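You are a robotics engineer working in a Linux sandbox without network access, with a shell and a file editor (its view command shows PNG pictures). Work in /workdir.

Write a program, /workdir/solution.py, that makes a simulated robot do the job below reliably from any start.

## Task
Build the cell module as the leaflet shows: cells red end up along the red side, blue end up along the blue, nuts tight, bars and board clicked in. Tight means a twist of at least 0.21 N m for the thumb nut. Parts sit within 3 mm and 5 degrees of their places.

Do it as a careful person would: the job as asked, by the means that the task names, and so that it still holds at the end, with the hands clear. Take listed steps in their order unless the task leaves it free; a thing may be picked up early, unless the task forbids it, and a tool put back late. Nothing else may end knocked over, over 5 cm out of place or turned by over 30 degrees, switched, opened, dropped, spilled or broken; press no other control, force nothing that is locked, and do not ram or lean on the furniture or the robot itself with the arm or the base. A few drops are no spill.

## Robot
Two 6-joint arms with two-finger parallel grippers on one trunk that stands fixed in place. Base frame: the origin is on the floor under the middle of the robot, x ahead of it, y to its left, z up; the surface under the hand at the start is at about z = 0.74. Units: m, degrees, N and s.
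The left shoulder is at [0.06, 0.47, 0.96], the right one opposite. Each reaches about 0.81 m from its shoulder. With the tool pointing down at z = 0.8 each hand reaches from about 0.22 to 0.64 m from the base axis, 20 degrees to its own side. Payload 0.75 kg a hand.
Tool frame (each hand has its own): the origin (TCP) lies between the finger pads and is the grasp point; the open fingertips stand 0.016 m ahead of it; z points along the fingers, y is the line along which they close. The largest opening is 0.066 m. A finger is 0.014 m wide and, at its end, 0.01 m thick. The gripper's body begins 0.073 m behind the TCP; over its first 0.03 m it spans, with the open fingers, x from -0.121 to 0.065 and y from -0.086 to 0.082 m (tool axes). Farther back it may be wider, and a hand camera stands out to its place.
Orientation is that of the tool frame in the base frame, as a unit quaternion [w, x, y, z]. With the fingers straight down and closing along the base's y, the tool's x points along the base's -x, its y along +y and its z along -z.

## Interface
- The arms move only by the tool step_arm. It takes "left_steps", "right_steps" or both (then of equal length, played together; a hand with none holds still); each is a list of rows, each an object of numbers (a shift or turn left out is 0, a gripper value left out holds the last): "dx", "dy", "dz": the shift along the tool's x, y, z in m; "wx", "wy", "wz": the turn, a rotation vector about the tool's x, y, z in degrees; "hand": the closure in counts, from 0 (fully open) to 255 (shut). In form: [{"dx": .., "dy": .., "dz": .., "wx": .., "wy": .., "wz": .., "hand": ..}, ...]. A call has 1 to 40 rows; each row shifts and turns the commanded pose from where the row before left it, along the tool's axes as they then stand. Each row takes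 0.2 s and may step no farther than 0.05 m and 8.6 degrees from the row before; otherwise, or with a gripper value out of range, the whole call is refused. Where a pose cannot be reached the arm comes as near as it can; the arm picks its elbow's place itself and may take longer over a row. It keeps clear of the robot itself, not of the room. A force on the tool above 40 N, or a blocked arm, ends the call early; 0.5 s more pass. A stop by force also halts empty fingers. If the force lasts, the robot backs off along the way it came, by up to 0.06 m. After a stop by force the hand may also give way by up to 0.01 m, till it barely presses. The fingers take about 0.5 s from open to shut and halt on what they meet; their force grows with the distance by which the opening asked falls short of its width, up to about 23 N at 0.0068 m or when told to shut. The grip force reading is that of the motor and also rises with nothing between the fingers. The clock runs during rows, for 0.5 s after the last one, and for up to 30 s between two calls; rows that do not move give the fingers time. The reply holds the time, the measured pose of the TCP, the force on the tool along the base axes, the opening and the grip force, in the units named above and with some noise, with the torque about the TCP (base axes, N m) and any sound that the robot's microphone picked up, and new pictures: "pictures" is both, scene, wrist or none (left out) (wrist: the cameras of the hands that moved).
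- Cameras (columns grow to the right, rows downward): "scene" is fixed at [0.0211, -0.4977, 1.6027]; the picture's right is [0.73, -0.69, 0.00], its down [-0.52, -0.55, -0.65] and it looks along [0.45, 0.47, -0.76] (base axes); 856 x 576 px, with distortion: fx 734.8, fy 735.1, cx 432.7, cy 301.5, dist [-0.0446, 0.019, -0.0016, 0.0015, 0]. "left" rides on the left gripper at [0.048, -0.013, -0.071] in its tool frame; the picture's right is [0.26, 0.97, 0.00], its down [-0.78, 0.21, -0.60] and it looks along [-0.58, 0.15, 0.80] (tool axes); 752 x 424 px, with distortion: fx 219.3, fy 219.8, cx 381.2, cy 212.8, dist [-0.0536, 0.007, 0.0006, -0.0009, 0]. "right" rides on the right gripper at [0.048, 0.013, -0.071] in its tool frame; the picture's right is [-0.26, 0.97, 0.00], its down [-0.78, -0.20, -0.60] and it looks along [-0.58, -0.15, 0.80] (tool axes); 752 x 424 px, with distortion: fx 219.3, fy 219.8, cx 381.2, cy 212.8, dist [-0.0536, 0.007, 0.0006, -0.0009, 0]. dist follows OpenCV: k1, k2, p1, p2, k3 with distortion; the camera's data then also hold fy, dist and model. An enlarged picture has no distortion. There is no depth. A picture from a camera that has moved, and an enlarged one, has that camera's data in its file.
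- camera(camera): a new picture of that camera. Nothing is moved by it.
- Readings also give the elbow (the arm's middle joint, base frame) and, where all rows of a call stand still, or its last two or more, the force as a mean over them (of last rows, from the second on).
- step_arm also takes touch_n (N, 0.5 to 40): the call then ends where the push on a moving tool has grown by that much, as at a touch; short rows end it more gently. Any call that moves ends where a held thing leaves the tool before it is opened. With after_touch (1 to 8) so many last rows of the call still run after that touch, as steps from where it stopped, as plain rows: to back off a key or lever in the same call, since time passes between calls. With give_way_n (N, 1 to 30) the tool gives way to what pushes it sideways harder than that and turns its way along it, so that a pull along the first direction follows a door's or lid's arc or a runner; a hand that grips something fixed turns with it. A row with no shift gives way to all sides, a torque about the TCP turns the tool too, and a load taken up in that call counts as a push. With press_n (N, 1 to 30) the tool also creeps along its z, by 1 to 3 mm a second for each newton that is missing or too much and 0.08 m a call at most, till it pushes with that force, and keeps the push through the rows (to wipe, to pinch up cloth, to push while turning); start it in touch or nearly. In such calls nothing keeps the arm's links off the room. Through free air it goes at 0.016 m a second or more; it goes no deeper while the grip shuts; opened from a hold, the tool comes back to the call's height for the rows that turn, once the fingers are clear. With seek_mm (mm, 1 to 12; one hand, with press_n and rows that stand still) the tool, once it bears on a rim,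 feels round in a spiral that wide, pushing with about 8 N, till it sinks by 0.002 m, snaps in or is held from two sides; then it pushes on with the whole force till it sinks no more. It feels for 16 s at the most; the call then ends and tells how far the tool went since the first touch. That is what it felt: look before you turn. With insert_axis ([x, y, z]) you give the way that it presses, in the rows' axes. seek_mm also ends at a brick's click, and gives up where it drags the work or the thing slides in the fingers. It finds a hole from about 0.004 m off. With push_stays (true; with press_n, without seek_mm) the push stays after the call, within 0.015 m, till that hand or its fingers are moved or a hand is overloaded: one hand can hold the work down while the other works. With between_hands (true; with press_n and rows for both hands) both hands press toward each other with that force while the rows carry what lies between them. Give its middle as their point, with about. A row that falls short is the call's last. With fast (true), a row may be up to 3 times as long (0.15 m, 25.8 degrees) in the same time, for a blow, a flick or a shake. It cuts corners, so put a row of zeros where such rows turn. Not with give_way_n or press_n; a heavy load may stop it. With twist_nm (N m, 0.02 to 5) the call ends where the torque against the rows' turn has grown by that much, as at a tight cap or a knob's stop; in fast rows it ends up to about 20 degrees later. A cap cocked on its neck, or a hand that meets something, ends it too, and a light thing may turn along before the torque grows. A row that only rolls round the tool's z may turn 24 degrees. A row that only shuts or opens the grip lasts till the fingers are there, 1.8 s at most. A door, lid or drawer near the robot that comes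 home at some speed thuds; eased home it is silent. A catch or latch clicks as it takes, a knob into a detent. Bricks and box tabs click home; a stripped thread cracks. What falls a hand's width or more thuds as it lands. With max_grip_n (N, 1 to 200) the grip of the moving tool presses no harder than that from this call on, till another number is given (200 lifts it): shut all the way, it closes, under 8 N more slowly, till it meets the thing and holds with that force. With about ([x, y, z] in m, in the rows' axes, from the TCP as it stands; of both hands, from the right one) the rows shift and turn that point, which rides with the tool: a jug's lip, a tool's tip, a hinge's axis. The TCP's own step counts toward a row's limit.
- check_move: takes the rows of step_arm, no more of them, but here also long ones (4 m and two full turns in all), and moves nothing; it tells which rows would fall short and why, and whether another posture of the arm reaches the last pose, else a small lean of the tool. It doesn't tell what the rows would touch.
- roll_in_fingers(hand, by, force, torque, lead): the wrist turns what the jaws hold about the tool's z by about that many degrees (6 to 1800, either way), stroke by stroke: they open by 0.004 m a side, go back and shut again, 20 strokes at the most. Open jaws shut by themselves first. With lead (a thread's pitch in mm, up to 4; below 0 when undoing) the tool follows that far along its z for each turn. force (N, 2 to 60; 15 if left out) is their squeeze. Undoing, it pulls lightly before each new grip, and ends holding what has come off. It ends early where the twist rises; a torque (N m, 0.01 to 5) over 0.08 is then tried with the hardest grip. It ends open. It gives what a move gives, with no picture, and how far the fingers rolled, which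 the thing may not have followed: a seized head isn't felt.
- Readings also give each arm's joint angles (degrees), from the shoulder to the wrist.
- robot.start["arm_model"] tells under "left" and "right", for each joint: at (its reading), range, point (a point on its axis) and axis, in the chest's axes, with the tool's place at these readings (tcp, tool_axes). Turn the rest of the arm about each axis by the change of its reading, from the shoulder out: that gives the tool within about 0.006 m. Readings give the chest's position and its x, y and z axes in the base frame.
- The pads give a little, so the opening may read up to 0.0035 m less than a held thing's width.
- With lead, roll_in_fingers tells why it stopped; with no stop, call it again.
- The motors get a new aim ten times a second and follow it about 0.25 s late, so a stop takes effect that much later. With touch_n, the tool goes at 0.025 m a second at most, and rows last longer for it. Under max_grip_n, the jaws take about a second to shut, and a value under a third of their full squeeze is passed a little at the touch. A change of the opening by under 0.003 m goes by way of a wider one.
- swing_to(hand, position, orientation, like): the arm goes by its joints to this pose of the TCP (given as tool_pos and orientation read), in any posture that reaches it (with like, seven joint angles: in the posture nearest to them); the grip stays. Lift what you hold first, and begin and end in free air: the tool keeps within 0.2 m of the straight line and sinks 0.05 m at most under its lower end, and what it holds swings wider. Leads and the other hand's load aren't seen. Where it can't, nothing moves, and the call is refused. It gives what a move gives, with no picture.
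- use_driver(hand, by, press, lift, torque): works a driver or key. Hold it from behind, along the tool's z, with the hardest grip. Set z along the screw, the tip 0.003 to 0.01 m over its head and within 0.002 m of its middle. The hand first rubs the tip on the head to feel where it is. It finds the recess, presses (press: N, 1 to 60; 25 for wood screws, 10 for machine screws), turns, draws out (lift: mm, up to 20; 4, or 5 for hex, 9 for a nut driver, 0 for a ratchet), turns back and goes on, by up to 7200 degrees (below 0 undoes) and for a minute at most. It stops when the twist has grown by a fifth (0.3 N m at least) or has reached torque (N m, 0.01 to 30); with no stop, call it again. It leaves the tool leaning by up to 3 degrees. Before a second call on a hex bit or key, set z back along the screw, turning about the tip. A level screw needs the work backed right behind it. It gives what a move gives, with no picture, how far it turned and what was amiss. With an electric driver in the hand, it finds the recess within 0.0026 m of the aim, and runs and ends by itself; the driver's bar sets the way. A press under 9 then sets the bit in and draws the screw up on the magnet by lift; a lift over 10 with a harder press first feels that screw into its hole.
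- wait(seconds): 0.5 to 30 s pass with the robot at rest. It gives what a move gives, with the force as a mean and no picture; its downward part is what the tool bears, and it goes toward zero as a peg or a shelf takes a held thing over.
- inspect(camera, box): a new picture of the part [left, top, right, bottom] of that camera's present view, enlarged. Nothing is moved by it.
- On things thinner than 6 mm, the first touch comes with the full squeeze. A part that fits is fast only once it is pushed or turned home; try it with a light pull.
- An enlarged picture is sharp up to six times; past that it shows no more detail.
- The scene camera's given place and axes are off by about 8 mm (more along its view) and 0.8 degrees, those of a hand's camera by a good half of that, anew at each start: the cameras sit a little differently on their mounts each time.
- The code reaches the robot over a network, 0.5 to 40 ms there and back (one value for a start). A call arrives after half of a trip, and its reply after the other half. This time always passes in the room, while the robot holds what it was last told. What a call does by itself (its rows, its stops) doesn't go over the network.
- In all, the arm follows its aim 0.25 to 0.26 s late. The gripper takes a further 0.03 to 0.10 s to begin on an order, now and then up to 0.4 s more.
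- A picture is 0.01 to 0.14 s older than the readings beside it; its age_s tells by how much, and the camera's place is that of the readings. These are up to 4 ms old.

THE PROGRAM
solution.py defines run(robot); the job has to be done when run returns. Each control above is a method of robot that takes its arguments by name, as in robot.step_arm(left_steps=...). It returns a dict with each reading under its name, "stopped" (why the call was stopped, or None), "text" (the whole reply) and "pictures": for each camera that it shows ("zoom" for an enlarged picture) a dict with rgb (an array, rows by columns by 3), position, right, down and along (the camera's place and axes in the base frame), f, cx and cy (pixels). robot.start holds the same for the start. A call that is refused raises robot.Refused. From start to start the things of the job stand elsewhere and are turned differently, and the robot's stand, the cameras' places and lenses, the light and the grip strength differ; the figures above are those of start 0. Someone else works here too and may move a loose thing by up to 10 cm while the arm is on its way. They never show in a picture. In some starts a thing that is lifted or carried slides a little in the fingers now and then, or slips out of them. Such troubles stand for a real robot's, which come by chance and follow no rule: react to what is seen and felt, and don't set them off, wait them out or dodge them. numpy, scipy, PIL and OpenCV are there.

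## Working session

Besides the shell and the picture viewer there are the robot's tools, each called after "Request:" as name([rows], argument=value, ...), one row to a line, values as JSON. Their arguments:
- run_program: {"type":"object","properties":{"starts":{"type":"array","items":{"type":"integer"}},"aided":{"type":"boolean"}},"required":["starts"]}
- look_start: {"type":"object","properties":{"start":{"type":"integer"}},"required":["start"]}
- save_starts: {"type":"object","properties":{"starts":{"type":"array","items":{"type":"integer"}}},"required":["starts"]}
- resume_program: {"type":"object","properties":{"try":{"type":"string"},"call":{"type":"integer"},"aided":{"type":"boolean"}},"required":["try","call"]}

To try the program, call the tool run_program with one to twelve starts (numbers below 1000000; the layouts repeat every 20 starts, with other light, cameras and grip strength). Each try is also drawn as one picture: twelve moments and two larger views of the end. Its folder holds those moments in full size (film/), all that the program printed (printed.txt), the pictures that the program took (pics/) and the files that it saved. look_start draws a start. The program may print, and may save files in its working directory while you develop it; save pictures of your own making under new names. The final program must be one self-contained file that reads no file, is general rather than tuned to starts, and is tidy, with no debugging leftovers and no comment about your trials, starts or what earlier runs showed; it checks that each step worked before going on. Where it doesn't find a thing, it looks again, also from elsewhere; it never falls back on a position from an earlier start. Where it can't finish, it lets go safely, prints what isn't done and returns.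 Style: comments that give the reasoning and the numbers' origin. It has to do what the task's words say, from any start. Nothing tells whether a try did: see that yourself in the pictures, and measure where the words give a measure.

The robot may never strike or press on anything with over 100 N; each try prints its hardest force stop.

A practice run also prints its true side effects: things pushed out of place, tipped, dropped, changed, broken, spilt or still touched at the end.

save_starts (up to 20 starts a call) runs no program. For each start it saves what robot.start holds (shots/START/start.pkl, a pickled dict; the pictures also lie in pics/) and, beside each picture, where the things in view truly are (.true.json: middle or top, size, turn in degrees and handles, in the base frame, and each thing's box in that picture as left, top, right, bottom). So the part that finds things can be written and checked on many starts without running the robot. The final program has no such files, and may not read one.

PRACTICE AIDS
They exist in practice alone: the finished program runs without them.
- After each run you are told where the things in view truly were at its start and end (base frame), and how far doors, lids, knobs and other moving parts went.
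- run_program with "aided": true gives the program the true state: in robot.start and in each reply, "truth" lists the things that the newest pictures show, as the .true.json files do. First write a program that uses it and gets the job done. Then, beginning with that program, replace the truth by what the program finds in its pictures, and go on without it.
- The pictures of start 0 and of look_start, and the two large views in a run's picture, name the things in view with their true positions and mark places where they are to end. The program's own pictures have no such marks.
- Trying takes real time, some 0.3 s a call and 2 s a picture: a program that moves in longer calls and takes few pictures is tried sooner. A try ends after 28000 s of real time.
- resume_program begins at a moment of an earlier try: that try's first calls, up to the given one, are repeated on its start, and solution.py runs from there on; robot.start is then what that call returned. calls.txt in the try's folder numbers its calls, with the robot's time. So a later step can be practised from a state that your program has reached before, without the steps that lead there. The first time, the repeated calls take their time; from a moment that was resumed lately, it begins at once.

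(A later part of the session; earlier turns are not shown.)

View /workdir/v/a.png

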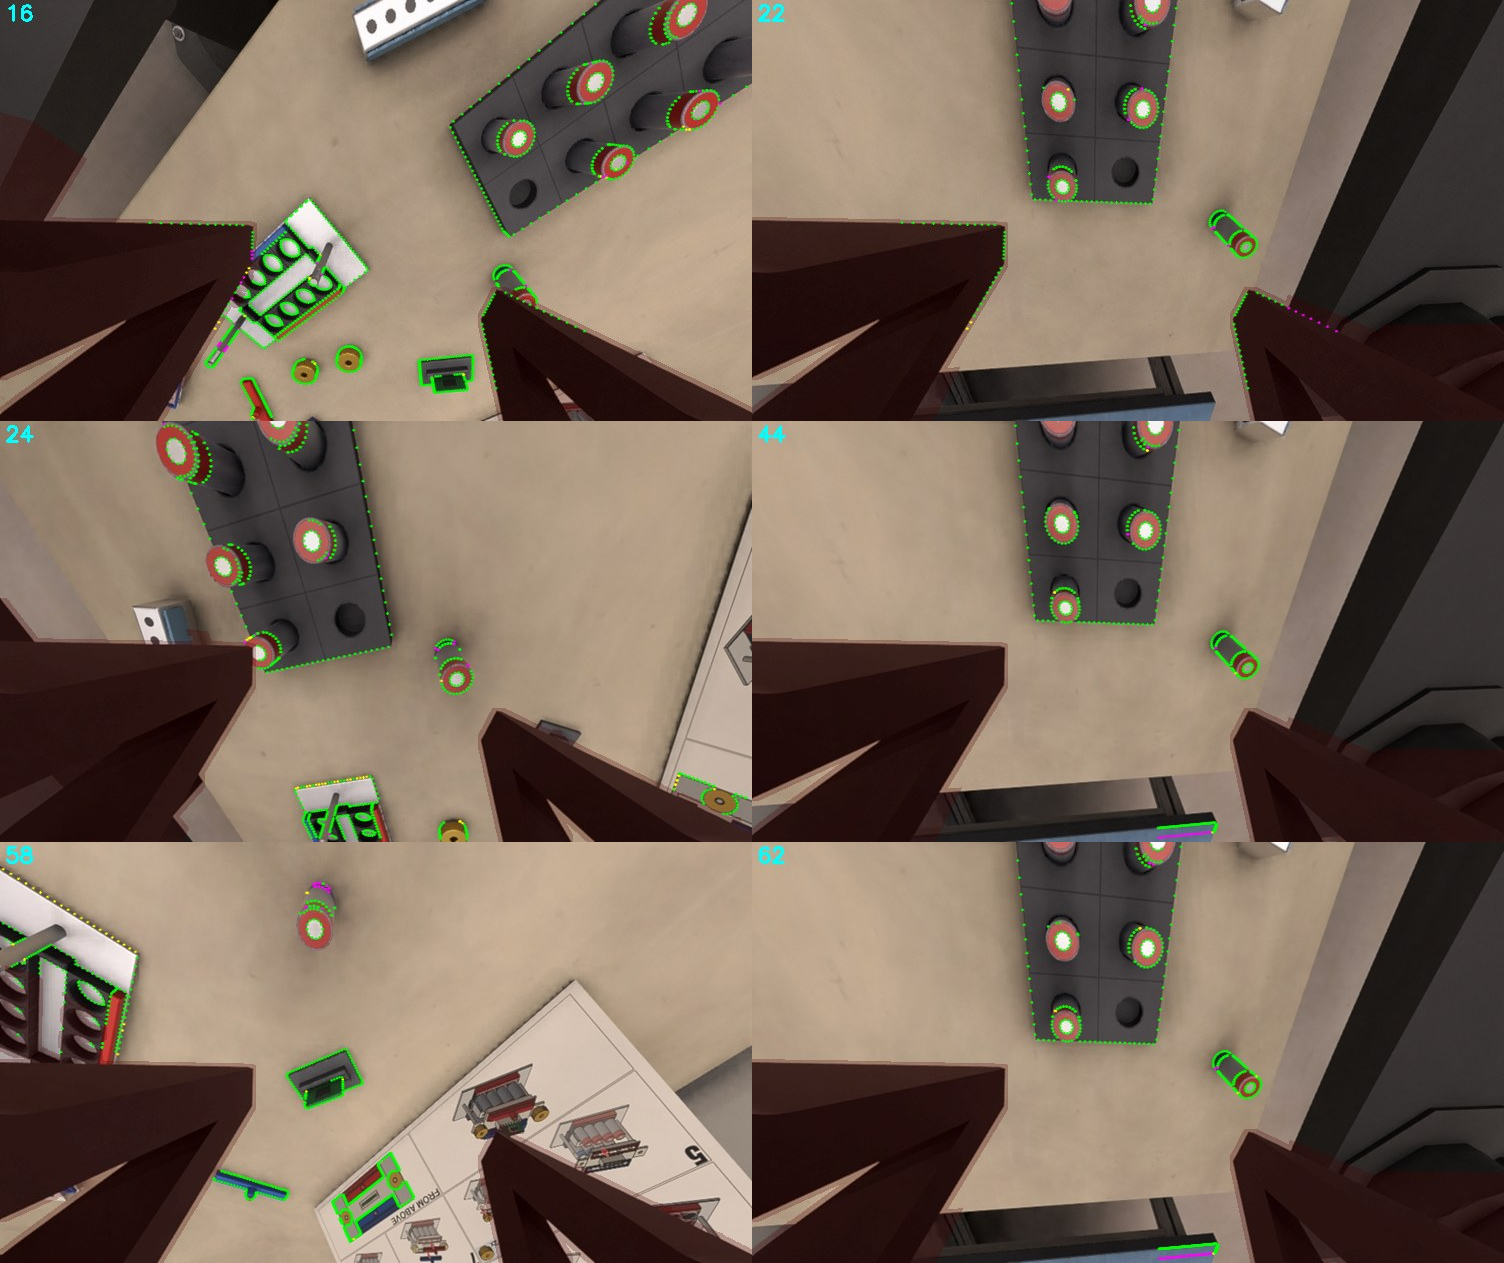

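```bash
cd /workdir; ls; wc -l src/*.py; ls runs | tail -30; df -h /workdir | tail -1
```

```text
dev
final.py
old
pics
runs
shots
solution.py
src
start0
v
    98 src/p1_geom.py
   181 src/p2_shapes.py
   319 src/p3_view.py
    78 src/p4_kin.py
   375 src/p5_map.py
    73 src/p6_eye.py
   296 src/p7_arm.py
   220 src/p8_plan.py
   619 src/p9_job.py
  2259 total
020_start0
020_start1
020_start13
020_start14
020_start3
020_start4
020_start5
020_start6
021_start10
021_start11
021_start12
021_start13
021_start15
021_start2
021_start4
021_start7
021_start8
021_start9
022_start21
022_start22
022_start23
022_start24
022_start25
022_start26
022_start28
022_start34
022_start36
022_start37
022_start38
022_start39
/dev/vda        252G  8.1G   74G  10% /
```

```bash
cd /workdir; cat src/p1_geom.py src/p2_shapes.py
```

```text
import functools
import itertools
import re

import cv2
import numpy as np
from scipy.spatial.transform import Rotation

cv2.setNumThreads(1)
MM = 1e-3
DEG = np.pi / 180
TABLE = 0.74
EYE = np.eye(3)
UP = EYE[2]
inv = np.linalg.inv
norm = np.linalg.norm


# ---------------------------------------------------------------- poses

def turn(vector):
    return cv2.Rodrigues(np.asarray(vector, float))[0]


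def turn_of(matrix):
    return Rotation.from_matrix(matrix).as_rotvec()


def rx(a):
    return turn([a, 0, 0])


def ry(a):
    return turn([0, a, 0])


def rz(a):
    return turn([0, 0, a])


def pose(rotation=EYE, place=(0, 0, 0)):
    m = np.eye(4)
    m[:3, :3], m[:3, 3] = rotation, place
    return m


def shift(x=0.0, y=0.0, z=0.0):
    return pose(EYE, (x, y, z))


def apply(m, points):
    return np.asarray(points) @ m[:3, :3].T + m[:3, 3]


def nudged(m, d):
    """Pose m shifted by d[:3] and turned by d[3:] about its own origin, in the outer axes."""
    return pose(turn(d[3:]) @ m[:3, :3], m[:3, 3] + d[:3])


def gap(a, b):
    """The nudge that takes pose b to pose a."""
    return np.r_[a[:3, 3] - b[:3, 3], turn_of(a[:3, :3] @ b[:3, :3].T)]


def yaw_of(m):
    return np.arctan2(m[1, 0], m[0, 0])


def first(entry):
    return entry[0]


def wrap(a):
    return (a + np.pi) % (2 * np.pi) - np.pi


def unit(v):
    return v / np.maximum(norm(v, axis=-1, keepdims=True), 1e-12)


def spread(*sigmas):
    return np.diag(np.square(sigmas))


def root(covariance):
    values, vectors = np.linalg.eigh(covariance)
    return vectors * np.sqrt(np.maximum(values, 0))


def carry(lever):
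    """Takes a nudge of a rigid body about one point to the same nudge about a point lever away."""
    m = np.eye(6)
    m[:3, 3:] = np.cross(EYE, lever).T
    return m


def both(rotation):
    return np.kron(np.eye(2), rotation)


# ---------------------------------------------------------------- shapes of the parts

WOOD, RED, BLUE, GOLD, GREEN, PAD, BLACK, SLATE, GREY, METAL, WHITE, COPPER, DOT, HIDDEN = range(14)


class Shape:
    """A part as boxes (colour, x0, x1, y0, y1, z0, z1), upright cylinders (colour, x, y, r, z0, z1)
    and bores (x, y, r, z0, z1) through them, all given in mm, with its origin under its middle."""

    def __init__(self, boxes=(), cylinders=(), bores=()):
        boxes = np.array(boxes, float).reshape(-1, 7)
        cylinders = np.array(cylinders, float).reshape(-1, 6)
        self.colours = np.r_[boxes[:, 0], cylinders[:, 0]].astype(int)
        self.low = np.minimum(boxes[:, 1::2], boxes[:, 2::2]) * MM
        self.high = np.maximum(boxes[:, 1::2], boxes[:, 2::2]) * MM
        self.cylinders = cylinders[:, 1:] * MM
        self.bores = np.array(bores, float).reshape(-1, 5) * MM
        self.points, self.tangents, self.tints = self._edges()
        self.skin = self.edges_from((1, 0.3, 0))[0]
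        self.middle = (self.points.min(0) + self.points.max(0)) / 2
        self.radius = norm(self.points - self.middle, axis=1).max() + MM

    def _edges(self):
        points, tangents, tints = [], [], []
        for low, high, colour in zip(self.low, self.high, self.colours):
            for axis in range(3):
                n = int(np.clip((high[axis] - low[axis]) / (3 * MM), 2, 24))
                for ends in itertools.product((low, high), repeat=2):
                    p = np.empty((n, 3))
                    p[:, axis] = low[axis] + (high[axis] - low[axis]) * (np.arange(n) + 0.5) / n
                    for k in (0, 1):
                        p[:, (axis + 1 + k) % 3] = ends[k][(axis + 1 + k) % 3]
                    points.append(p)
                    tangents.append(np.tile(EYE[axis], (n, 1)))
                    tints += [colour] * n
        colours = [*self.colours[len(self.low):], *[METAL] * len(self.bores)]
        for (x, y, r, z0, z1), colour in zip(np.r_[self.cylinders, self.bores], colours):
            a = np.linspace(0, 2 * np.pi, 28 if r > 8 * MM else 12, endpoint=False) + 0.1
            for z in (z0, z1) if z1 - z0 > 0.5 * MM else (z1,):
                points.append(np.c_[x + r * np.cos(a), y + r * np.sin(a), z + 0 * a])
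                tangents.append(np.c_[-np.sin(a), np.cos(a), 0 * a])
                tints += [colour] * len(a)
        return np.concatenate(points), np.concatenate(tangents), np.array(tints)

    def edges_from(self, eye):
        """Points and tangents on the fixed edges and on the cylinders' outlines as seen from eye."""
        points, tangents = [self.points], [self.tangents]
        for x, y, r, z0, z1 in self.cylinders:
            away = np.hypot(eye[0] - x, eye[1] - y)
            n = int((z1 - z0) / (2.5 * MM))
            if n and away > 1.05 * r:
                z = z0 + (z1 - z0) * (np.arange(n) + 0.5) / n
                for side in (-1, 1):
                    a = np.arctan2(eye[1] - y, eye[0] - x) + side * np.arccos(r / away)
                    points.append(np.c_[x + r * np.cos(a) + 0 * z, y + r * np.sin(a) + 0 * z, z])
                    tangents.append(np.tile(UP, (n, 1)))
        return np.concatenate(points), np.concatenate(tangents)

    @staticmethod
    def _span_in_cylinders(rows, eye, rays):
        ox, oy = eye[0] - rows[:, 0], eye[1] - rows[:, 1]
        a = rays[:, :1] ** 2 + rays[:, 1:2] ** 2
        b = rays[:, :1] * ox + rays[:, 1:2] * oy
        root = np.sqrt(np.maximum(b * b - a * (ox * ox + oy * oy - rows[:, 2] ** 2), 0))
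        t0, t1 = (rows[:, 3] - eye[2]) / rays[:, 2:], (rows[:, 4] - eye[2]) / rays[:, 2:]
        return (np.maximum((-b - root) / a, np.minimum(t0, t1)),
                np.minimum((-b + root) / a, np.maximum(t0, t1)))

    def cast(self, eye, rays):
        """Distance (inf for a miss) and colour of the first surface along each unit ray."""
        rays = np.where(np.abs(rays) < 1e-7, 1e-7, rays)
        enter, leave = self._span_in_cylinders(self.cylinders, eye, rays)
        if len(self.low):
            t0, t1 = (self.low - eye) / rays[:, None], (self.high - eye) / rays[:, None]
            enter = np.c_[np.minimum(t0, t1).max(2), enter]
            leave = np.c_[np.maximum(t0, t1).min(2), leave]
        for start, end in zip(*(t.T for t in self._span_in_cylinders(self.bores, eye, rays))):
            k = np.flatnonzero(end > start)
            inside = (enter[k] > start[k, None] - 1e-6) & (enter[k] < end[k, None])
            enter[k] = np.where(inside, end[k, None], enter[k])
        enter[(enter > leave - 1e-7) | (enter < 0)] = np.inf
        nearest = enter.argmin(1)
        return enter[np.arange(len(rays)), nearest], self.colours[nearest]

    def distance(self, points):
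        """How far each point lies outside the part (bores count as solid)."""
        p = points[:, None]
        c = self.cylinders
        to_boxes = norm(np.maximum(np.maximum(self.low - p, p - self.high), 0), axis=2)
        to_cylinders = np.hypot(np.maximum(norm(p[..., :2] - c[:, :2], axis=2) - c[:, 2], 0),
                                np.maximum(np.maximum(c[:, 3] - p[..., 2], p[..., 2] - c[:, 4]), 0))
        return np.c_[to_boxes, to_cylinders].min(1)


SIDES = (-1, 1)
POLES = ((-1, RED), (1, BLUE))
SOCKETS_X, SOCKETS_Y, STUDS_X, FRAMES_Y, DOT_PITCH = (-39, -13, 13, 39), 24, 70, 27.5, 13.33


def bar_shape(colour):
    """Upright faces of copper mirror what is near: the bar's sole the table, and its post the knob."""
    return Shape([(WOOD, -50, 50, -7, 7, 0, 3), (colour, -50, 50, -7, 7, 3, 10.3)],
                 [(colour, 0, 0, 6.4, 10.3, 24.8), (HIDDEN, 0, 0, 2.9, 24.8, 30.5), (COPPER, 0, 0, 2.9, 30.5, 30.6)])


# Sizes as measured on enlarged pictures of the parts. The holders have their red side at -y.
SHAPES = {
    "holder": Shape(
        [(METAL, -85, 85, -45, 45, 0, 5.7)]
        + [(BLACK, -52, 52, s * 10.4, s * 38, 5.7, 18.8) for s in SIDES]
        + [(BLACK, s * 50.5, s * 56, -10.4, 10.4, 5.7, 18.8) for s in SIDES]
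        + [(c, -52, 52, s * 38, s * 44.5, 5.7, 18.8) for s, c in POLES],
        [(METAL, s * STUDS_X, 0, 3.9, 5.7, 96) for s in SIDES],
        [(x, s * SOCKETS_Y, 11, 5.7, 18.8) for s in SIDES for x in SOCKETS_X]),
    "top": Shape(
        [(WHITE, -57.6, 57.6, -38.8, 38.8, 8, 12.9), (HIDDEN, -52, 52, -37.3, 37.3, 0, 8),
         (WHITE, -82, 82, -14, 14, 8, 12.9), (WHITE, -25, 25, -6.8, 6.8, 12.9, 31.6),
         (HIDDEN, -20.8, 20.8, -2.2, 2.2, 31.6, 31.7)]
        + [(c, -53.4, 53.4, s * y, s * (y + 3), 12.9, 17.7) for s, c in POLES for y in (17, 35)]
        + [(c, t * 50.4, t * 53.4, s * 20, s * 35, 12.9, 17.7) for s, c in POLES for t in SIDES],
        [], [(s * STUDS_X, 0, 4.5, 8, 12.9) for s in SIDES]),
    "rack": Shape([(SLATE, -100, 100, -55, 55, 0, 21.7)], [],
                  [(x, s * 27.5, 11.7, 5, 21.7) for x in (-75, -25, 25, 75) for s in SIDES]),
    # An A3 card; it is known by the plan of the module that is printed at its lower right.
    "leaflet": Shape(
        [(HIDDEN, -210, 210, 0, 299, -3, 0), (WHITE, 12, 186, 4, 84, 0, 0.05), (GREY, 34, 164, 10, 77, 0, 0.1),
         (RED, 60, 138.5, 11, 30, 0, 0.2), (BLUE, 60, 138.5, 57, 76, 0, 0.2)],
        [(GOLD, x, 43.5, 12, 0, 0.2) for x in (46.8, 151.8)]),
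    # The strip's bevels and upright faces mirror what is near: the pads, and lower down the table.
    "strip": Shape(
        [(WOOD, -50, 50, -10, 10, 0, 18), (HIDDEN, -50, 50, -10, 10, 18, 43), (METAL, -49, 49, -9, 9, 43, 44)]
        + [(PAD, -48, 48, s * 10, s * 12.4, 18, 39.8) for s in SIDES],
        [(DOT, i * DOT_PITCH, 0, 3.4, 44, 44.1) for i in range(-3, 4)]),
    "red bar": bar_shape(RED),
    "blue bar": bar_shape(BLUE),
    "board": Shape([(GREEN, -20, 20, -2, 2, 0, 35.3), (HIDDEN, -8, 8, -3.7, 3.7, 9, 28.3)]),
    "stand": Shape([(SLATE, -34, 34, -20, 20, 0, 4.9)]
                   + [(SLATE, -26, 26, s * 2.5, s * 8, 4.9, 15) for s in SIDES]
                   + [(SLATE, s * 20.5, s * 26, -2.5, 2.5, 4.9, 15) for s in SIDES]),
    "nut": Shape([], [(GOLD, 0, 0, 15.2, 5.4, 18.4), (HIDDEN, 0, 0, 12, 0, 5.4),
                      (HIDDEN, 0, 0, 4.5, 18.4, 18.5)]),
    "cell": Shape([], [(BLUE, 0, 0, 10.35, 0.3, 13.2), (GREY, 0, 0, 10.35, 13.2, 56.5), (RED, 0, 0, 10.35, 56.5, 69.7),
                       (METAL, 0, 0, 4.6, 69.7, 69.8), (METAL, 0, 0, 7, 0.2, 0.3)]),
}
# From nearby, a cell's bare chamfers show as well.
CLOSE_UPS = {"cell": Shape([], [
    (BLUE, 0, 0, 10.45, 1, 13.2), (GREY, 0, 0, 10.45, 13.2, 56.5), (RED, 0, 0, 10.45, 56.5, 69),
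    (GREY, 0, 0, 10.4, 0.8, 69.2), (GREY, 0, 0, 9.85, 0.3, 69.7),
    (BLUE, 0, 0, 9.2, 0, 0.3), (GREY, 0, 0, 7, -0.1, 0), (RED, 0, 0, 9.2, 69.7, 70), (GREY, 0, 0, 4.6, 70, 70.1)])}
# Rows of like features also fit one place along.
PITCHES = {"strip": DOT_PITCH * MM}
LONG = ("holder", "top", "strip", "red bar", "blue bar")
COUNTS = {kind: {"cell": 8, "nut": 2}.get(kind, 1) for kind in SHAPES}
ROUND = ("cell", "nut")
CELL_LENGTH = 70 * MM
RACK_FLOOR = 5 * MM
BACKDROP = Shape([(GREY, -900, 900, -900, 900, 0, 1)])
COLLAR = Shape([(SLATE, -30, 30, -15, 15, 0, 15)])


def lying(rotation, height):
    return pose(rotation, (0, 0, height * MM))


# The ways a part can rest on the table, the one in which it is laid out first, each with the colour
# that gives it away and a point (mm, in the part's frame) where that colour shows from above.
RESTS = {
    "leaflet": [(lying(rx(60 * DEG), 2), BLUE, (99, 66, 0))],
    "holder": [(shift(), RED, (0, -41, 19))],
    "top": [(shift(), RED, (0, -36, 18))],
    "rack": [(shift(), SLATE, (0, 0, 22))],
    "strip": [(shift(), PAD, (0, 11, 36)), (lying(rx(90 * DEG), 11), PAD, (0, 12, 28))],
    "red bar": [(shift(), RED, (25, 0, 10)), (lying(rx(90 * DEG), 7), RED, (25, 7, 7))],
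    "blue bar": [(shift(), BLUE, (25, 0, 10)), (lying(rx(90 * DEG), 7), BLUE, (25, 7, 7))],
    "board": [(lying(EYE, 6), GREEN, (14, 0, 33)), (lying(rx(90 * DEG), 3.5), GREEN, (14, 2, 18))],
    "nut": [(shift(), GOLD, (0, 0, 18)), (lying(rx(180 * DEG), 18.5), GOLD, (0, 0, 5))],
    "cell": [(shift(), RED, (0, 0, 68)), (lying(rx(180 * DEG), 70), BLUE, (0, 0, 2)),
             (lying(rx(90 * DEG), 10.5), RED, (0, 8, 63))],
}
```

```bash
cd /workdir; cat src/p3_view.py src/p4_kin.py
```

```text
# ---------------------------------------------------------------- pictures

# Each colour as a mean and a spread of (log red/green, log blue/green, log brightness), all taken
# against the bare table in the same picture, which cancels exposure and colour cast.
LOOKS = np.array([
    [0.00, 0.00, -0.12, 0.03, 0.035, 0.24],   # WOOD
    [0.82, 0.05, -0.58, 0.25, 0.10, 0.38],    # RED
    [-0.35, 0.56, -0.60, 0.16, 0.13, 0.38],   # BLUE
    [0.11, -0.58, -0.28, 0.10, 0.16, 0.40],   # GOLD
    [-0.61, -0.33, -1.10, 0.16, 0.16, 0.35],  # GREEN
    [-0.25, 0.25, -0.48, 0.06, 0.07, 0.28],   # PAD
    [-0.04, 0.14, -1.35, 0.09, 0.11, 0.38],   # BLACK
    [-0.05, 0.15, -0.80, 0.06, 0.07, 0.32],   # SLATE
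    [-0.05, 0.14, -0.72, 0.06, 0.07, 0.36],   # GREY
    [-0.06, 0.13, 0.02, 0.06, 0.07, 0.35],    # METAL
    [-0.05, 0.10, 0.08, 0.05, 0.05, 0.20],    # WHITE
    [0.32, -0.18, -0.50, 0.18, 0.16, 0.40],   # COPPER
    [-0.04, 0.13, -0.85, 0.08, 0.10, 0.30],   # DOT
    [0.00, 0.00, 0.00, 1.00, 1.00, 1.00],     # HIDDEN: shaded recesses, never matched
], np.float32)
_CONTRAST = norm((LOOKS[:, None, :3] - LOOKS[:, :3]) / np.hypot(LOOKS[:, None, 3:], LOOKS[:, 3:]), axis=2)
DISTINCT = _CONTRAST > 1.3
DISTINCT[HIDDEN] = DISTINCT[:, HIDDEN] = False


def features(rgb):
    logs = np.log(np.maximum(rgb, 0) + 0.06)
    return np.stack([logs[..., 0] - logs[..., 1], logs[..., 2] - logs[..., 1],
                     np.log(np.maximum(rgb.mean(-1), 0) + 0.06) - 0.058], -1)


def unlikeness(feats, colours):
    look = LOOKS[colours]
    return np.square((feats - look[..., :3]) / look[..., 3:]).sum(-1)


def likeness(feats, colours):
    """1 for a pixel that looks just like the colour, 0.5 at about three spreads from it."""
    return 1 / (1 + np.square(unlikeness(feats, colours) / 9))


class View:
    """One picture as a pinhole camera that stands where the map has the hand's camera."""

    def __init__(self, picture, camera):
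        self.camera, self.pose = camera, camera.pose
        self.f, self.centre = picture["f"], np.array([picture["cx"], picture["cy"]])
        self.rgb = np.asarray(picture["rgb"])
        self.size = np.array(self.rgb.shape[1::-1])
        self.free = np.ones(self.rgb.shape[:2], np.uint8)
        if picture.get("dist") is not None:
            k = np.array([[self.f, 0, self.centre[0]], [0, self.f, self.centre[1]], [0, 0, 1]])
            lens = k.copy()
            lens[1, 1] = picture["fy"]
            maps = cv2.initUndistortRectifyMap(lens, np.asarray(picture["dist"], float), None, k,
                                               tuple(self.size), cv2.CV_32FC1)
            self.rgb = cv2.remap(self.rgb, *maps, cv2.INTER_CUBIC)
        self.wood = np.ones(3, np.float32)
        self.maps, self.backdrop = {}, []

    @property
    def eye(self):
        return self.pose[:3, 3]

    def depth(self, points):
        return (points - self.eye) @ self.pose[:3, 2]

    def scale(self, point):
        """Pixels to the metre at this point."""
        return self.f / max(self.depth(point), 0.03)

    def project(self, points):
        local = (np.asarray(points) - self.eye) @ self.pose[:3, :3]
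        return self.centre + self.f * local[..., :2] / np.maximum(local[..., 2:], 5 * MM)

    def rays(self, pixels):
        flat = (np.asarray(pixels) - self.centre) / self.f
        return unit(np.concatenate([flat, np.ones(flat.shape[:-1] + (1,))], -1) @ self.pose[:3, :3].T)

    def onto(self, pixels, height):
        rays = self.rays(pixels)
        return self.eye + rays * (height - self.eye[2]) / np.minimum(rays[..., 2:], -1e-3)

    def shows(self, pixels):
        at = np.clip(np.rint(pixels), 0, self.size - 1).astype(int)
        inside = ((pixels > 2) & (pixels < self.size - 3)).all(-1)
        return inside & (self.free[at[..., 1], at[..., 0]] > 0)

    def sees(self, points):
        return self.shows(self.project(points)) & (self.depth(points) > 0.02)

    def colours(self, pixels):
        """Colours at a 2-D array of pixels, relative to the table's."""
        at = np.ascontiguousarray(pixels, np.float32)
        return cv2.remap(self.rgb, at, None, cv2.INTER_LINEAR, borderMode=cv2.BORDER_REPLICATE) / self.wood

    def rate(self, points, colours, blur):
        """How much the picture, blurred by so many pixels, has these colours at these points.
        What it doesn't show counts as undecided."""
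        if not self.maps:
            small = cv2.resize(self.rgb, None, fx=0.5, fy=0.5, interpolation=cv2.INTER_AREA)
            feats = features(small / self.wood)
            off = np.stack([unlikeness(feats, c) for c in range(HIDDEN)], -1)
            maps = np.exp((off.min(-1, keepdims=True) - off) / 8) / (1 + np.square(off / 12))
            maps[cv2.resize(self.free, small.shape[1::-1], interpolation=cv2.INTER_NEAREST) == 0] = 0.3
            maps[[0, -1]] = maps[:, [0, -1]] = 0.3
            self.maps[0] = maps
        level = int(np.clip(np.rint(np.log2(max(blur, 1))), 0, 3))
        if level not in self.maps:
            widened = cv2.dilate(self.maps[0], cv2.getStructuringElement(cv2.MORPH_ELLIPSE, (2 * level + 1,) * 2))
            self.maps[level] = cv2.GaussianBlur(widened, (0, 0), 2 ** level / 2.5)
        maps = self.maps[level]
        at = np.clip(self.project(points) / 2 + 0.25, 0, np.array(maps.shape[1::-1]) - 1).astype(np.int32)
        return maps[at[..., 1], at[..., 0], colours]

    def mask(self, points, where=True):
        """Rule out the pixels behind the convex hull of these points, or some of them."""
        pixels, hull = np.clip(self.project(points), -2e4, 2e4), np.zeros_like(self.free)
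        cv2.fillConvexPoly(hull, cv2.convexHull(np.rint(pixels).astype(np.int32)), 1)
        self.free[(hull > 0) & where] = 0

    def balance(self, fallback):
        """Take the table's colour from the warm, bright pixels that look at the work area."""
        grid = np.stack(np.meshgrid(*(np.arange(4, n - 4, 6) for n in self.size)), -1).reshape(-1, 2)
        spot = self.onto(grid, TABLE)
        keep = self.shows(grid) & (np.abs(spot[:, :2] - [0.46, 0]) < [0.24, 0.58]).all(1)
        rgb = self.rgb[grid[keep, 1], grid[keep, 0]].astype(np.float32) + 1
        red, blue = rgb[:, 0] / rgb[:, 1], rgb[:, 2] / rgb[:, 1]
        rgb = rgb[(red > 0.98) & (red < 1.3) & (blue > 0.65) & (blue < 0.96) & (rgb[:, 1] > 70)]
        enough = len(rgb) > 150
        self.wood = np.median(rgb[rgb[:, 1] >= np.percentile(rgb[:, 1], 40)], 0) if enough else fallback
        return self.wood


class Solid:
    """A shape at a pose."""

    def __init__(self, shape, where):
        self.shape, self.pose = shape, where

    @property
    def middle(self):
        return apply(self.pose, self.shape.middle)

    def distance(self, points):
        return self.shape.distance(apply(inv(self.pose), points))


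def first_hits(solids, eye, rays):
    """Distance and colour of what each ray meets first; the table is taken to lie behind all."""
    depth, colour = np.full(len(rays), np.inf), np.full(len(rays), WOOD)
    for solid in solids:
        to = solid.middle - eye
        k = np.flatnonzero(np.square(rays @ to) > to @ to - solid.shape.radius ** 2)
        if len(k):
            d, c = solid.shape.cast(apply(inv(solid.pose), eye), rays[k] @ solid.pose[:3, :3])
            nearer = d < depth[k]
            depth[k[nearer]], colour[k[nearer]] = d[nearer], c[nearer]
    return depth, colour


class Outline:
    """The visible edges of one solid that have a clearly different colour on either side."""

    def __init__(self, view, solid, others):
        self.view, self.solid = view, solid
        points, tangents = solid.shape.edges_from(apply(inv(solid.pose), view.eye))
        world = apply(solid.pose, points)
        # Faces seen at a grazing angle mirror the table, so edges that run away from the eye are left out.
        facing = np.abs((unit(world - view.eye) @ solid.pose[:3, :3] * tangents).sum(1)) < 0.93
        k = np.flatnonzero(view.sees(world) & facing)
        depth = first_hits([solid] + others, view.eye, unit(world[k] - view.eye))[0]
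        k = k[depth > norm(world[k] - view.eye, axis=1) - 0.6 * MM]
        pixels = view.project(world[k])
        along = unit(view.project(world[k] + 0.1 * MM * tangents[k] @ solid.pose[:3, :3].T) - pixels)
        normals = np.c_[along[:, 1], -along[:, 0]]
        probes = pixels[:, None] + np.array([-2.6, -0.5, 0.5, 2.6])[:, None] * normals[:, None]
        seen = first_hits([solid] + others, view.eye, view.rays(probes.reshape(-1, 2)))[1].reshape(-1, 4)
        good = (seen[:, 0] == seen[:, 1]) & (seen[:, 2] == seen[:, 3]) & DISTINCT[seen[:, 1], seen[:, 2]]
        self.points, self.normals, self.colours = points[k[good]], normals[good], seen[good, 1:3]
        self.found, self.weights = pixels[good], np.zeros(good.sum())
        self.crosswise = np.abs(tangents[k[good], 0]) < 0.5

    def match(self, reach):
        """Seek each edge along its normal, up to reach pixels from where it should lie."""
        view = self.view
        pixels = view.project(apply(self.solid.pose, self.points))
        steps = np.arange(-reach - 3, reach + 4)
        line = pixels[:, None] + steps[:, None] * self.normals[:, None]
        along = self.normals[:, None, ::-1] * [0.7, -0.7]
        rgb = (view.colours(line + along) + view.colours(line - along)) / 2
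        before, after = features((rgb[:, :-6] + rgb[:, 1:-5]) / 2), features((rgb[:, 5:-1] + rgb[:, 6:]) / 2)
        a, b = self.colours[:, :1], self.colours[:, 1:]
        # What should be table may as well be floor, shadow or an arm, so it need not look like wood.
        fits = (np.maximum(likeness(before, a), 0.4 * (a == WOOD))
                * np.maximum(likeness(after, b), 0.4 * (b == WOOD)))
        scale = np.hypot(LOOKS[a, 3:], LOOKS[b, 3:])
        wanted = (LOOKS[b, :3] - LOOKS[a, :3]) / scale
        change = ((after - before) / scale * wanted).sum(-1) / np.square(wanted).sum(-1)
        steep = norm(rgb[:, 4:-2] - rgb[:, 2:-4], axis=2)
        score = fits * np.clip(change / 0.7, 0, 1) * np.minimum(steep / 0.12, 1) * view.shows(line[:, 3:-3])
        best = (score * (1 + 0.3 * np.sqrt(steep)) / (1 + 0.5 * np.square(steps[3:-3] / reach))).argmax(1)
        rows = np.arange(len(pixels))
        near = rgb[rows[:, None], best[:, None] + np.arange(7)]
        slope = np.square(np.maximum((np.diff(near, axis=1) * (near[:, 5:6] - near[:, 1:2])).sum(-1), 0))
        offset = steps[best] + slope @ (np.arange(6) + 0.5) / (slope.sum(1) + 1e-12)
        self.found = pixels + offset[:, None] * self.normals
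        self.weights = np.where(score[rows, best] > 0.2, score[rows, best], 0)

    def misses(self):
        """Pixel error of each edge, with its derivatives by a nudge of the solid."""
        view = self.view
        world = apply(self.solid.pose, self.points)
        pixels = view.project(world)
        slant = ((pixels - view.centre) * self.normals).sum(1)
        grad = np.c_[view.f * self.normals, -slant] @ view.pose[:3, :3].T / view.depth(world)[:, None]
        return (((self.found - pixels) * self.normals).sum(1),
                np.c_[grad, np.cross(world - self.solid.pose[:3, 3], grad)])

    def agreement(self, which=slice(None)):
        """The share of the edges that were found within 1.5 pixels or about half a millimetre."""
        if not len(self.points):
            return 0.0
        near = max(1.5, 0.55 * MM * self.view.scale(apply(self.solid.pose, self.points.mean(0))))
        return np.mean(((self.weights > 0) & (np.abs(self.misses()[0]) < near))[which])


FEWEST_EDGES = 12


def fit(view, solid, doubt, others, outline_type=Outline, guess=None):
    """Move the solid within its doubt till its edges lie on the picture's.

    Returns the outline, and the picture's evidence on the nudge from the solid's first pose as an
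    information matrix and vector."""
    home, basis = solid.pose, root(doubt)
    if guess is not None:
        x = np.linalg.lstsq(basis, gap(guess, home), rcond=None)[0]
    else:
        x = align(view, solid, basis, others) if outline_type is Outline else np.zeros(6)
    solid.pose = nudged(home, basis @ x)
    for reach in (8, 4, 3, 2) if outline_type is Outline else (40, 25, 14, 8, 4, 3, 2):
        if reach in (40, 8, 3):
            outline = outline_type(view, solid, others)
        if len(outline.points) < FEWEST_EDGES:
            return outline, np.zeros((6, 6)), np.zeros(6)
        outline.match(reach)
        for width in (0.6 * reach, 0.35 * reach, 0.25 * reach):
            miss, jacobian = outline.misses()
            w = outline.weights / (1 + np.square(miss / max(width, 0.6)))
            # Neighbouring edge points err alike, so a solid counts as 40 points at most.
            w *= 40 / max(outline.weights.sum(), 40) / max(0.15 * reach, 0.45) ** 2
            information = jacobian.T @ (jacobian * w[:, None])
            evidence = jacobian.T @ (w * miss) + information @ basis @ x
            x = np.linalg.solve(np.eye(6) + basis.T @ information @ basis, basis.T @ evidence)
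            solid.pose = nudged(home, basis @ x)
    return outline, information, evidence


class Swatches:
    """Some visible points well inside each colour of a solid and of the table round it."""

    def __init__(self, solid, others, eye, count, ground=True):
        rng = np.random.default_rng(0)
        edges = solid.shape.points[solid.shape.tints != HIDDEN]
        near = apply(solid.pose, edges[rng.integers(len(edges), size=400)])
        rays = unit(near + rng.normal(0, 5 * MM, near.shape) - eye)
        depth, colour = first_hits([solid], eye, rays)
        keep = (first_hits(others, eye, rays)[0] >= depth) & (colour != HIDDEN) & (ground | (colour != WOOD))
        depth = np.where(colour == WOOD, norm(near - eye, axis=1), depth)
        points, colour = (eye + rays * depth[:, None])[keep], colour[keep]
        # The vivid colours come in stripes only 3 mm wide; the others leave more room.
        margin = np.where((colour >= RED) & (colour <= PAD), 0.7 * MM, 1.6 * MM)
        steep = np.zeros(len(points), bool)
        for step in (1, 1, 1), (1, -1, -1), (-1, 1, -1), (-1, -1, 1):
            depth, beside = first_hits([solid], eye, unit(points + np.outer(margin, step) - eye))
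            colour[beside != colour] = HIDDEN
            steep |= (beside != WOOD) & (np.abs(depth - norm(points - eye, axis=1)) > 4 * margin)
        groups = [np.flatnonzero(colour == c)[:count] for c in range(HIDDEN) if (colour == c).sum() > 2]
        k = np.concatenate(groups + [np.zeros(0, int)])
        self.points, self.colours, self.grazed = points[k], colour[k], steep[k]
        member = self.colours[:, None] == np.unique(self.colours)
        self.means = member / np.maximum(member.sum(0), 1)

    def score(self, rates):
        """Every colour has to be there, so their shares count by their geometric mean."""
        return np.exp(np.log(rates @ self.means + 0.02).sum(-1) / max(self.means.shape[1], 2))

    def merit(self, view):
        """The score over the points that a picture shows; grazed ones may mirror the table, and can be left out."""
        rates, shown, merits = view.rate(self.points, self.colours, 1), view.sees(self.points), []
        for counted in (shown, shown & ~self.grazed):
            weights = self.means * counted[:, None]
            weights = weights[:, np.count_nonzero(weights, axis=0) > 2]
            merits += [np.exp(np.log(rates @ weights / weights.sum(0) + 0.02).mean())] if weights.size else []
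        return max(merits, default=0.5)


def align(view, solid, basis, others):
    """Rough search by colour, for errors too large for the edges: it draws nudges from the doubt,
    keeps the best, and draws again round them. Returns the best in units of the basis."""
    rng = np.random.default_rng(0)
    mean, width = np.zeros(6), np.eye(6) * 1.2
    reach = (norm(basis[:3]) + solid.shape.radius * norm(basis[3:])) * view.scale(solid.middle)
    if reach < 3:
        return mean
    swatches = Swatches(solid, others, view.eye, 30)
    arms = (swatches.points - solid.pose[:3, 3]).T
    for blur, draws in ((4, int(np.clip(reach ** 2, 1500, 30000))), (2, 500), (1, 400), (1, 300))[int(reach < 10):]:
        x = mean + rng.normal(size=(draws, 6)) @ width.T
        d = x @ basis.T
        moved = (Rotation.from_rotvec(d[:, 3:]).as_matrix() @ arms).transpose(0, 2, 1)
        score = swatches.score(view.rate(moved + solid.pose[:3, 3] + d[:, None, :3], swatches.colours, blur))
        best = x[np.argsort(0.006 * np.square(x).sum(1) - score)[:16]]
        mean = best[:4].mean(0) if blur < 4 else best[0]
        width = root(np.cov(best.T) * 0.7 + np.eye(6) * (blur / reach) ** 2)
    return mean


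# ---------------------------------------------------------------- the arms' geometry

# Read off robot.start["arm_model"]: each joint's axis, and its place in the frame of the one before.
AXES = (2, 1, 1, 2, 1, 2)
LINKS = ((0, 0, 0), (0, 0, 0), (0.05955, 0, 0.3), (0, 0, 0.2), (0, 0, 0.1), (0, 0, 0.1047))
HAND = 0.095
UPPER_ARM, FOREARM, WRIST_TO_TCP = np.hypot(0.05955, 0.3), 0.3, 0.1047 + HAND
ELBOW_CRANK = np.arctan2(0.05955, 0.3)
DOWN = np.diag([-1.0, 1.0, -1.0])
WIDEST = 0.066
# The fingertips' middle lies this far towards the camera from the tool's axis, as the pictures show.
FINGER_X = 3.4 * MM
HAND_BODY = list(itertools.product((-0.121, 0.065), (-0.086, 0.082), (-0.073, -0.2)))


def frames(q):
    """The frames of the six joints and of the tool, from the shoulder."""
    m, out = np.eye(4), []
    for angle, axis, link in zip(q, AXES, LINKS):
        m = m @ pose(turn(angle * EYE[axis]), link)
        out.append(m)
    return out + [m @ shift(z=HAND)]


def angles(tool):
    """The joint angles, elbow up, for tool poses given from the shoulder; nan beyond reach."""
    x, y, z = np.moveaxis(tool[..., :3, 3] - WRIST_TO_TCP * tool[..., :3, 2], -1, 0)
    cosine = (x * x + y * y + z * z - UPPER_ARM ** 2 - FOREARM ** 2) / (2 * UPPER_ARM * FOREARM)
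    bend, swing = np.arccos(np.where(np.abs(cosine) <= 1, cosine, np.nan)), np.arctan2(y, x)
    lift = np.arctan2(np.hypot(x, y), z) - np.arctan2(FOREARM * np.sin(bend), UPPER_ARM + FOREARM * cosine)
    sin, cos = np.sin(lift + bend), np.cos(lift + bend)
    forearm = np.stack([cos * np.cos(swing), cos * np.sin(swing), -sin, -np.sin(swing), np.cos(swing), 0 * sin,
                        sin * np.cos(swing), sin * np.sin(swing), cos], -1)
    w = forearm.reshape(forearm.shape[:-1] + (3, 3)) @ tool[..., :3, :3]
    return np.stack([swing, lift - ELBOW_CRANK, bend + ELBOW_CRANK, np.arctan2(w[..., 1, 2], w[..., 0, 2]),
                     np.arccos(np.clip(w[..., 2, 2], -1, 1)), np.arctan2(w[..., 2, 1], -w[..., 2, 0])], -1)


def jacobian(links, point):
    """The nudge at a point of the hand for a turn of each joint."""
    axes = np.array([m[:3, axis] for m, axis in zip(links, AXES)])
    return np.c_[np.cross(axes, point - np.array([m[:3, 3] for m in links[:6]])), axes].T


def finger_hulls(opening, margin):
    """Corners of convex pieces that cover the fingers: each a wedge with a knuckle on the camera's side."""
    hulls = []
    for side in SIDES:
        hulls.append([(FINGER_X + s * (5 * MM + margin + 0.23 * back), side * (opening / 2 + y), 0.016 - back)
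                      for back in (-1.5 * margin, 0.075) for s in SIDES
                      for y in (-0.75 * margin, MM + margin + 0.45 * max(back, 0))])
        hulls.append([(FINGER_X + x + margin, side * (opening / 2 + y), z) for y in (-0.5 * margin, 0.036)
                      for x, z in ((0.019, -0.028), (0.027, -0.04), (0.028, -0.06), (0, -0.07), (-0.03, -0.06))])
    return hulls


class FingerOutline(Outline):
    """The edges near the open fingertips that the hand's own camera sees against the table."""

    def __init__(self, view, solid, others):
        self.view, self.solid = view, solid
        back, across = np.linspace(2, 24, 12), np.linspace(-3.5, 3.5, 8)
        half = WIDEST / 2 / MM
        lines = []
        for side in SIDES:
            lines += [(np.c_[-5 - 0.21 * back, side * half + 0 * back, 15 - back], (-1, -side, 0)),
                      (np.c_[5 + 0.21 * back, side * (half + 1 + 0.39 * back), 15 - back], (1, side, 0.5)),
                      (np.c_[across, side * half + 0 * across, 15 + 0 * across], (0, -side, 0.3))]
        lines = [(line * MM + (FINGER_X, 0, 0), np.array(outward) * MM) for line, outward in lines]
        normals = []
        for line, outward in lines:
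            begin, end, out = view.project(apply(solid.pose, [line[0], line[-1], line[0] + outward]))
            normal = unit(end - begin)[::-1] * [1, -1]
            normals += [normal * np.sign(normal @ (out - begin))] * len(line)
        self.points, self.normals = np.concatenate([line for line, _ in lines]), np.array(normals)
        self.colours = np.tile([BLACK, WOOD], (len(normals), 1))
```

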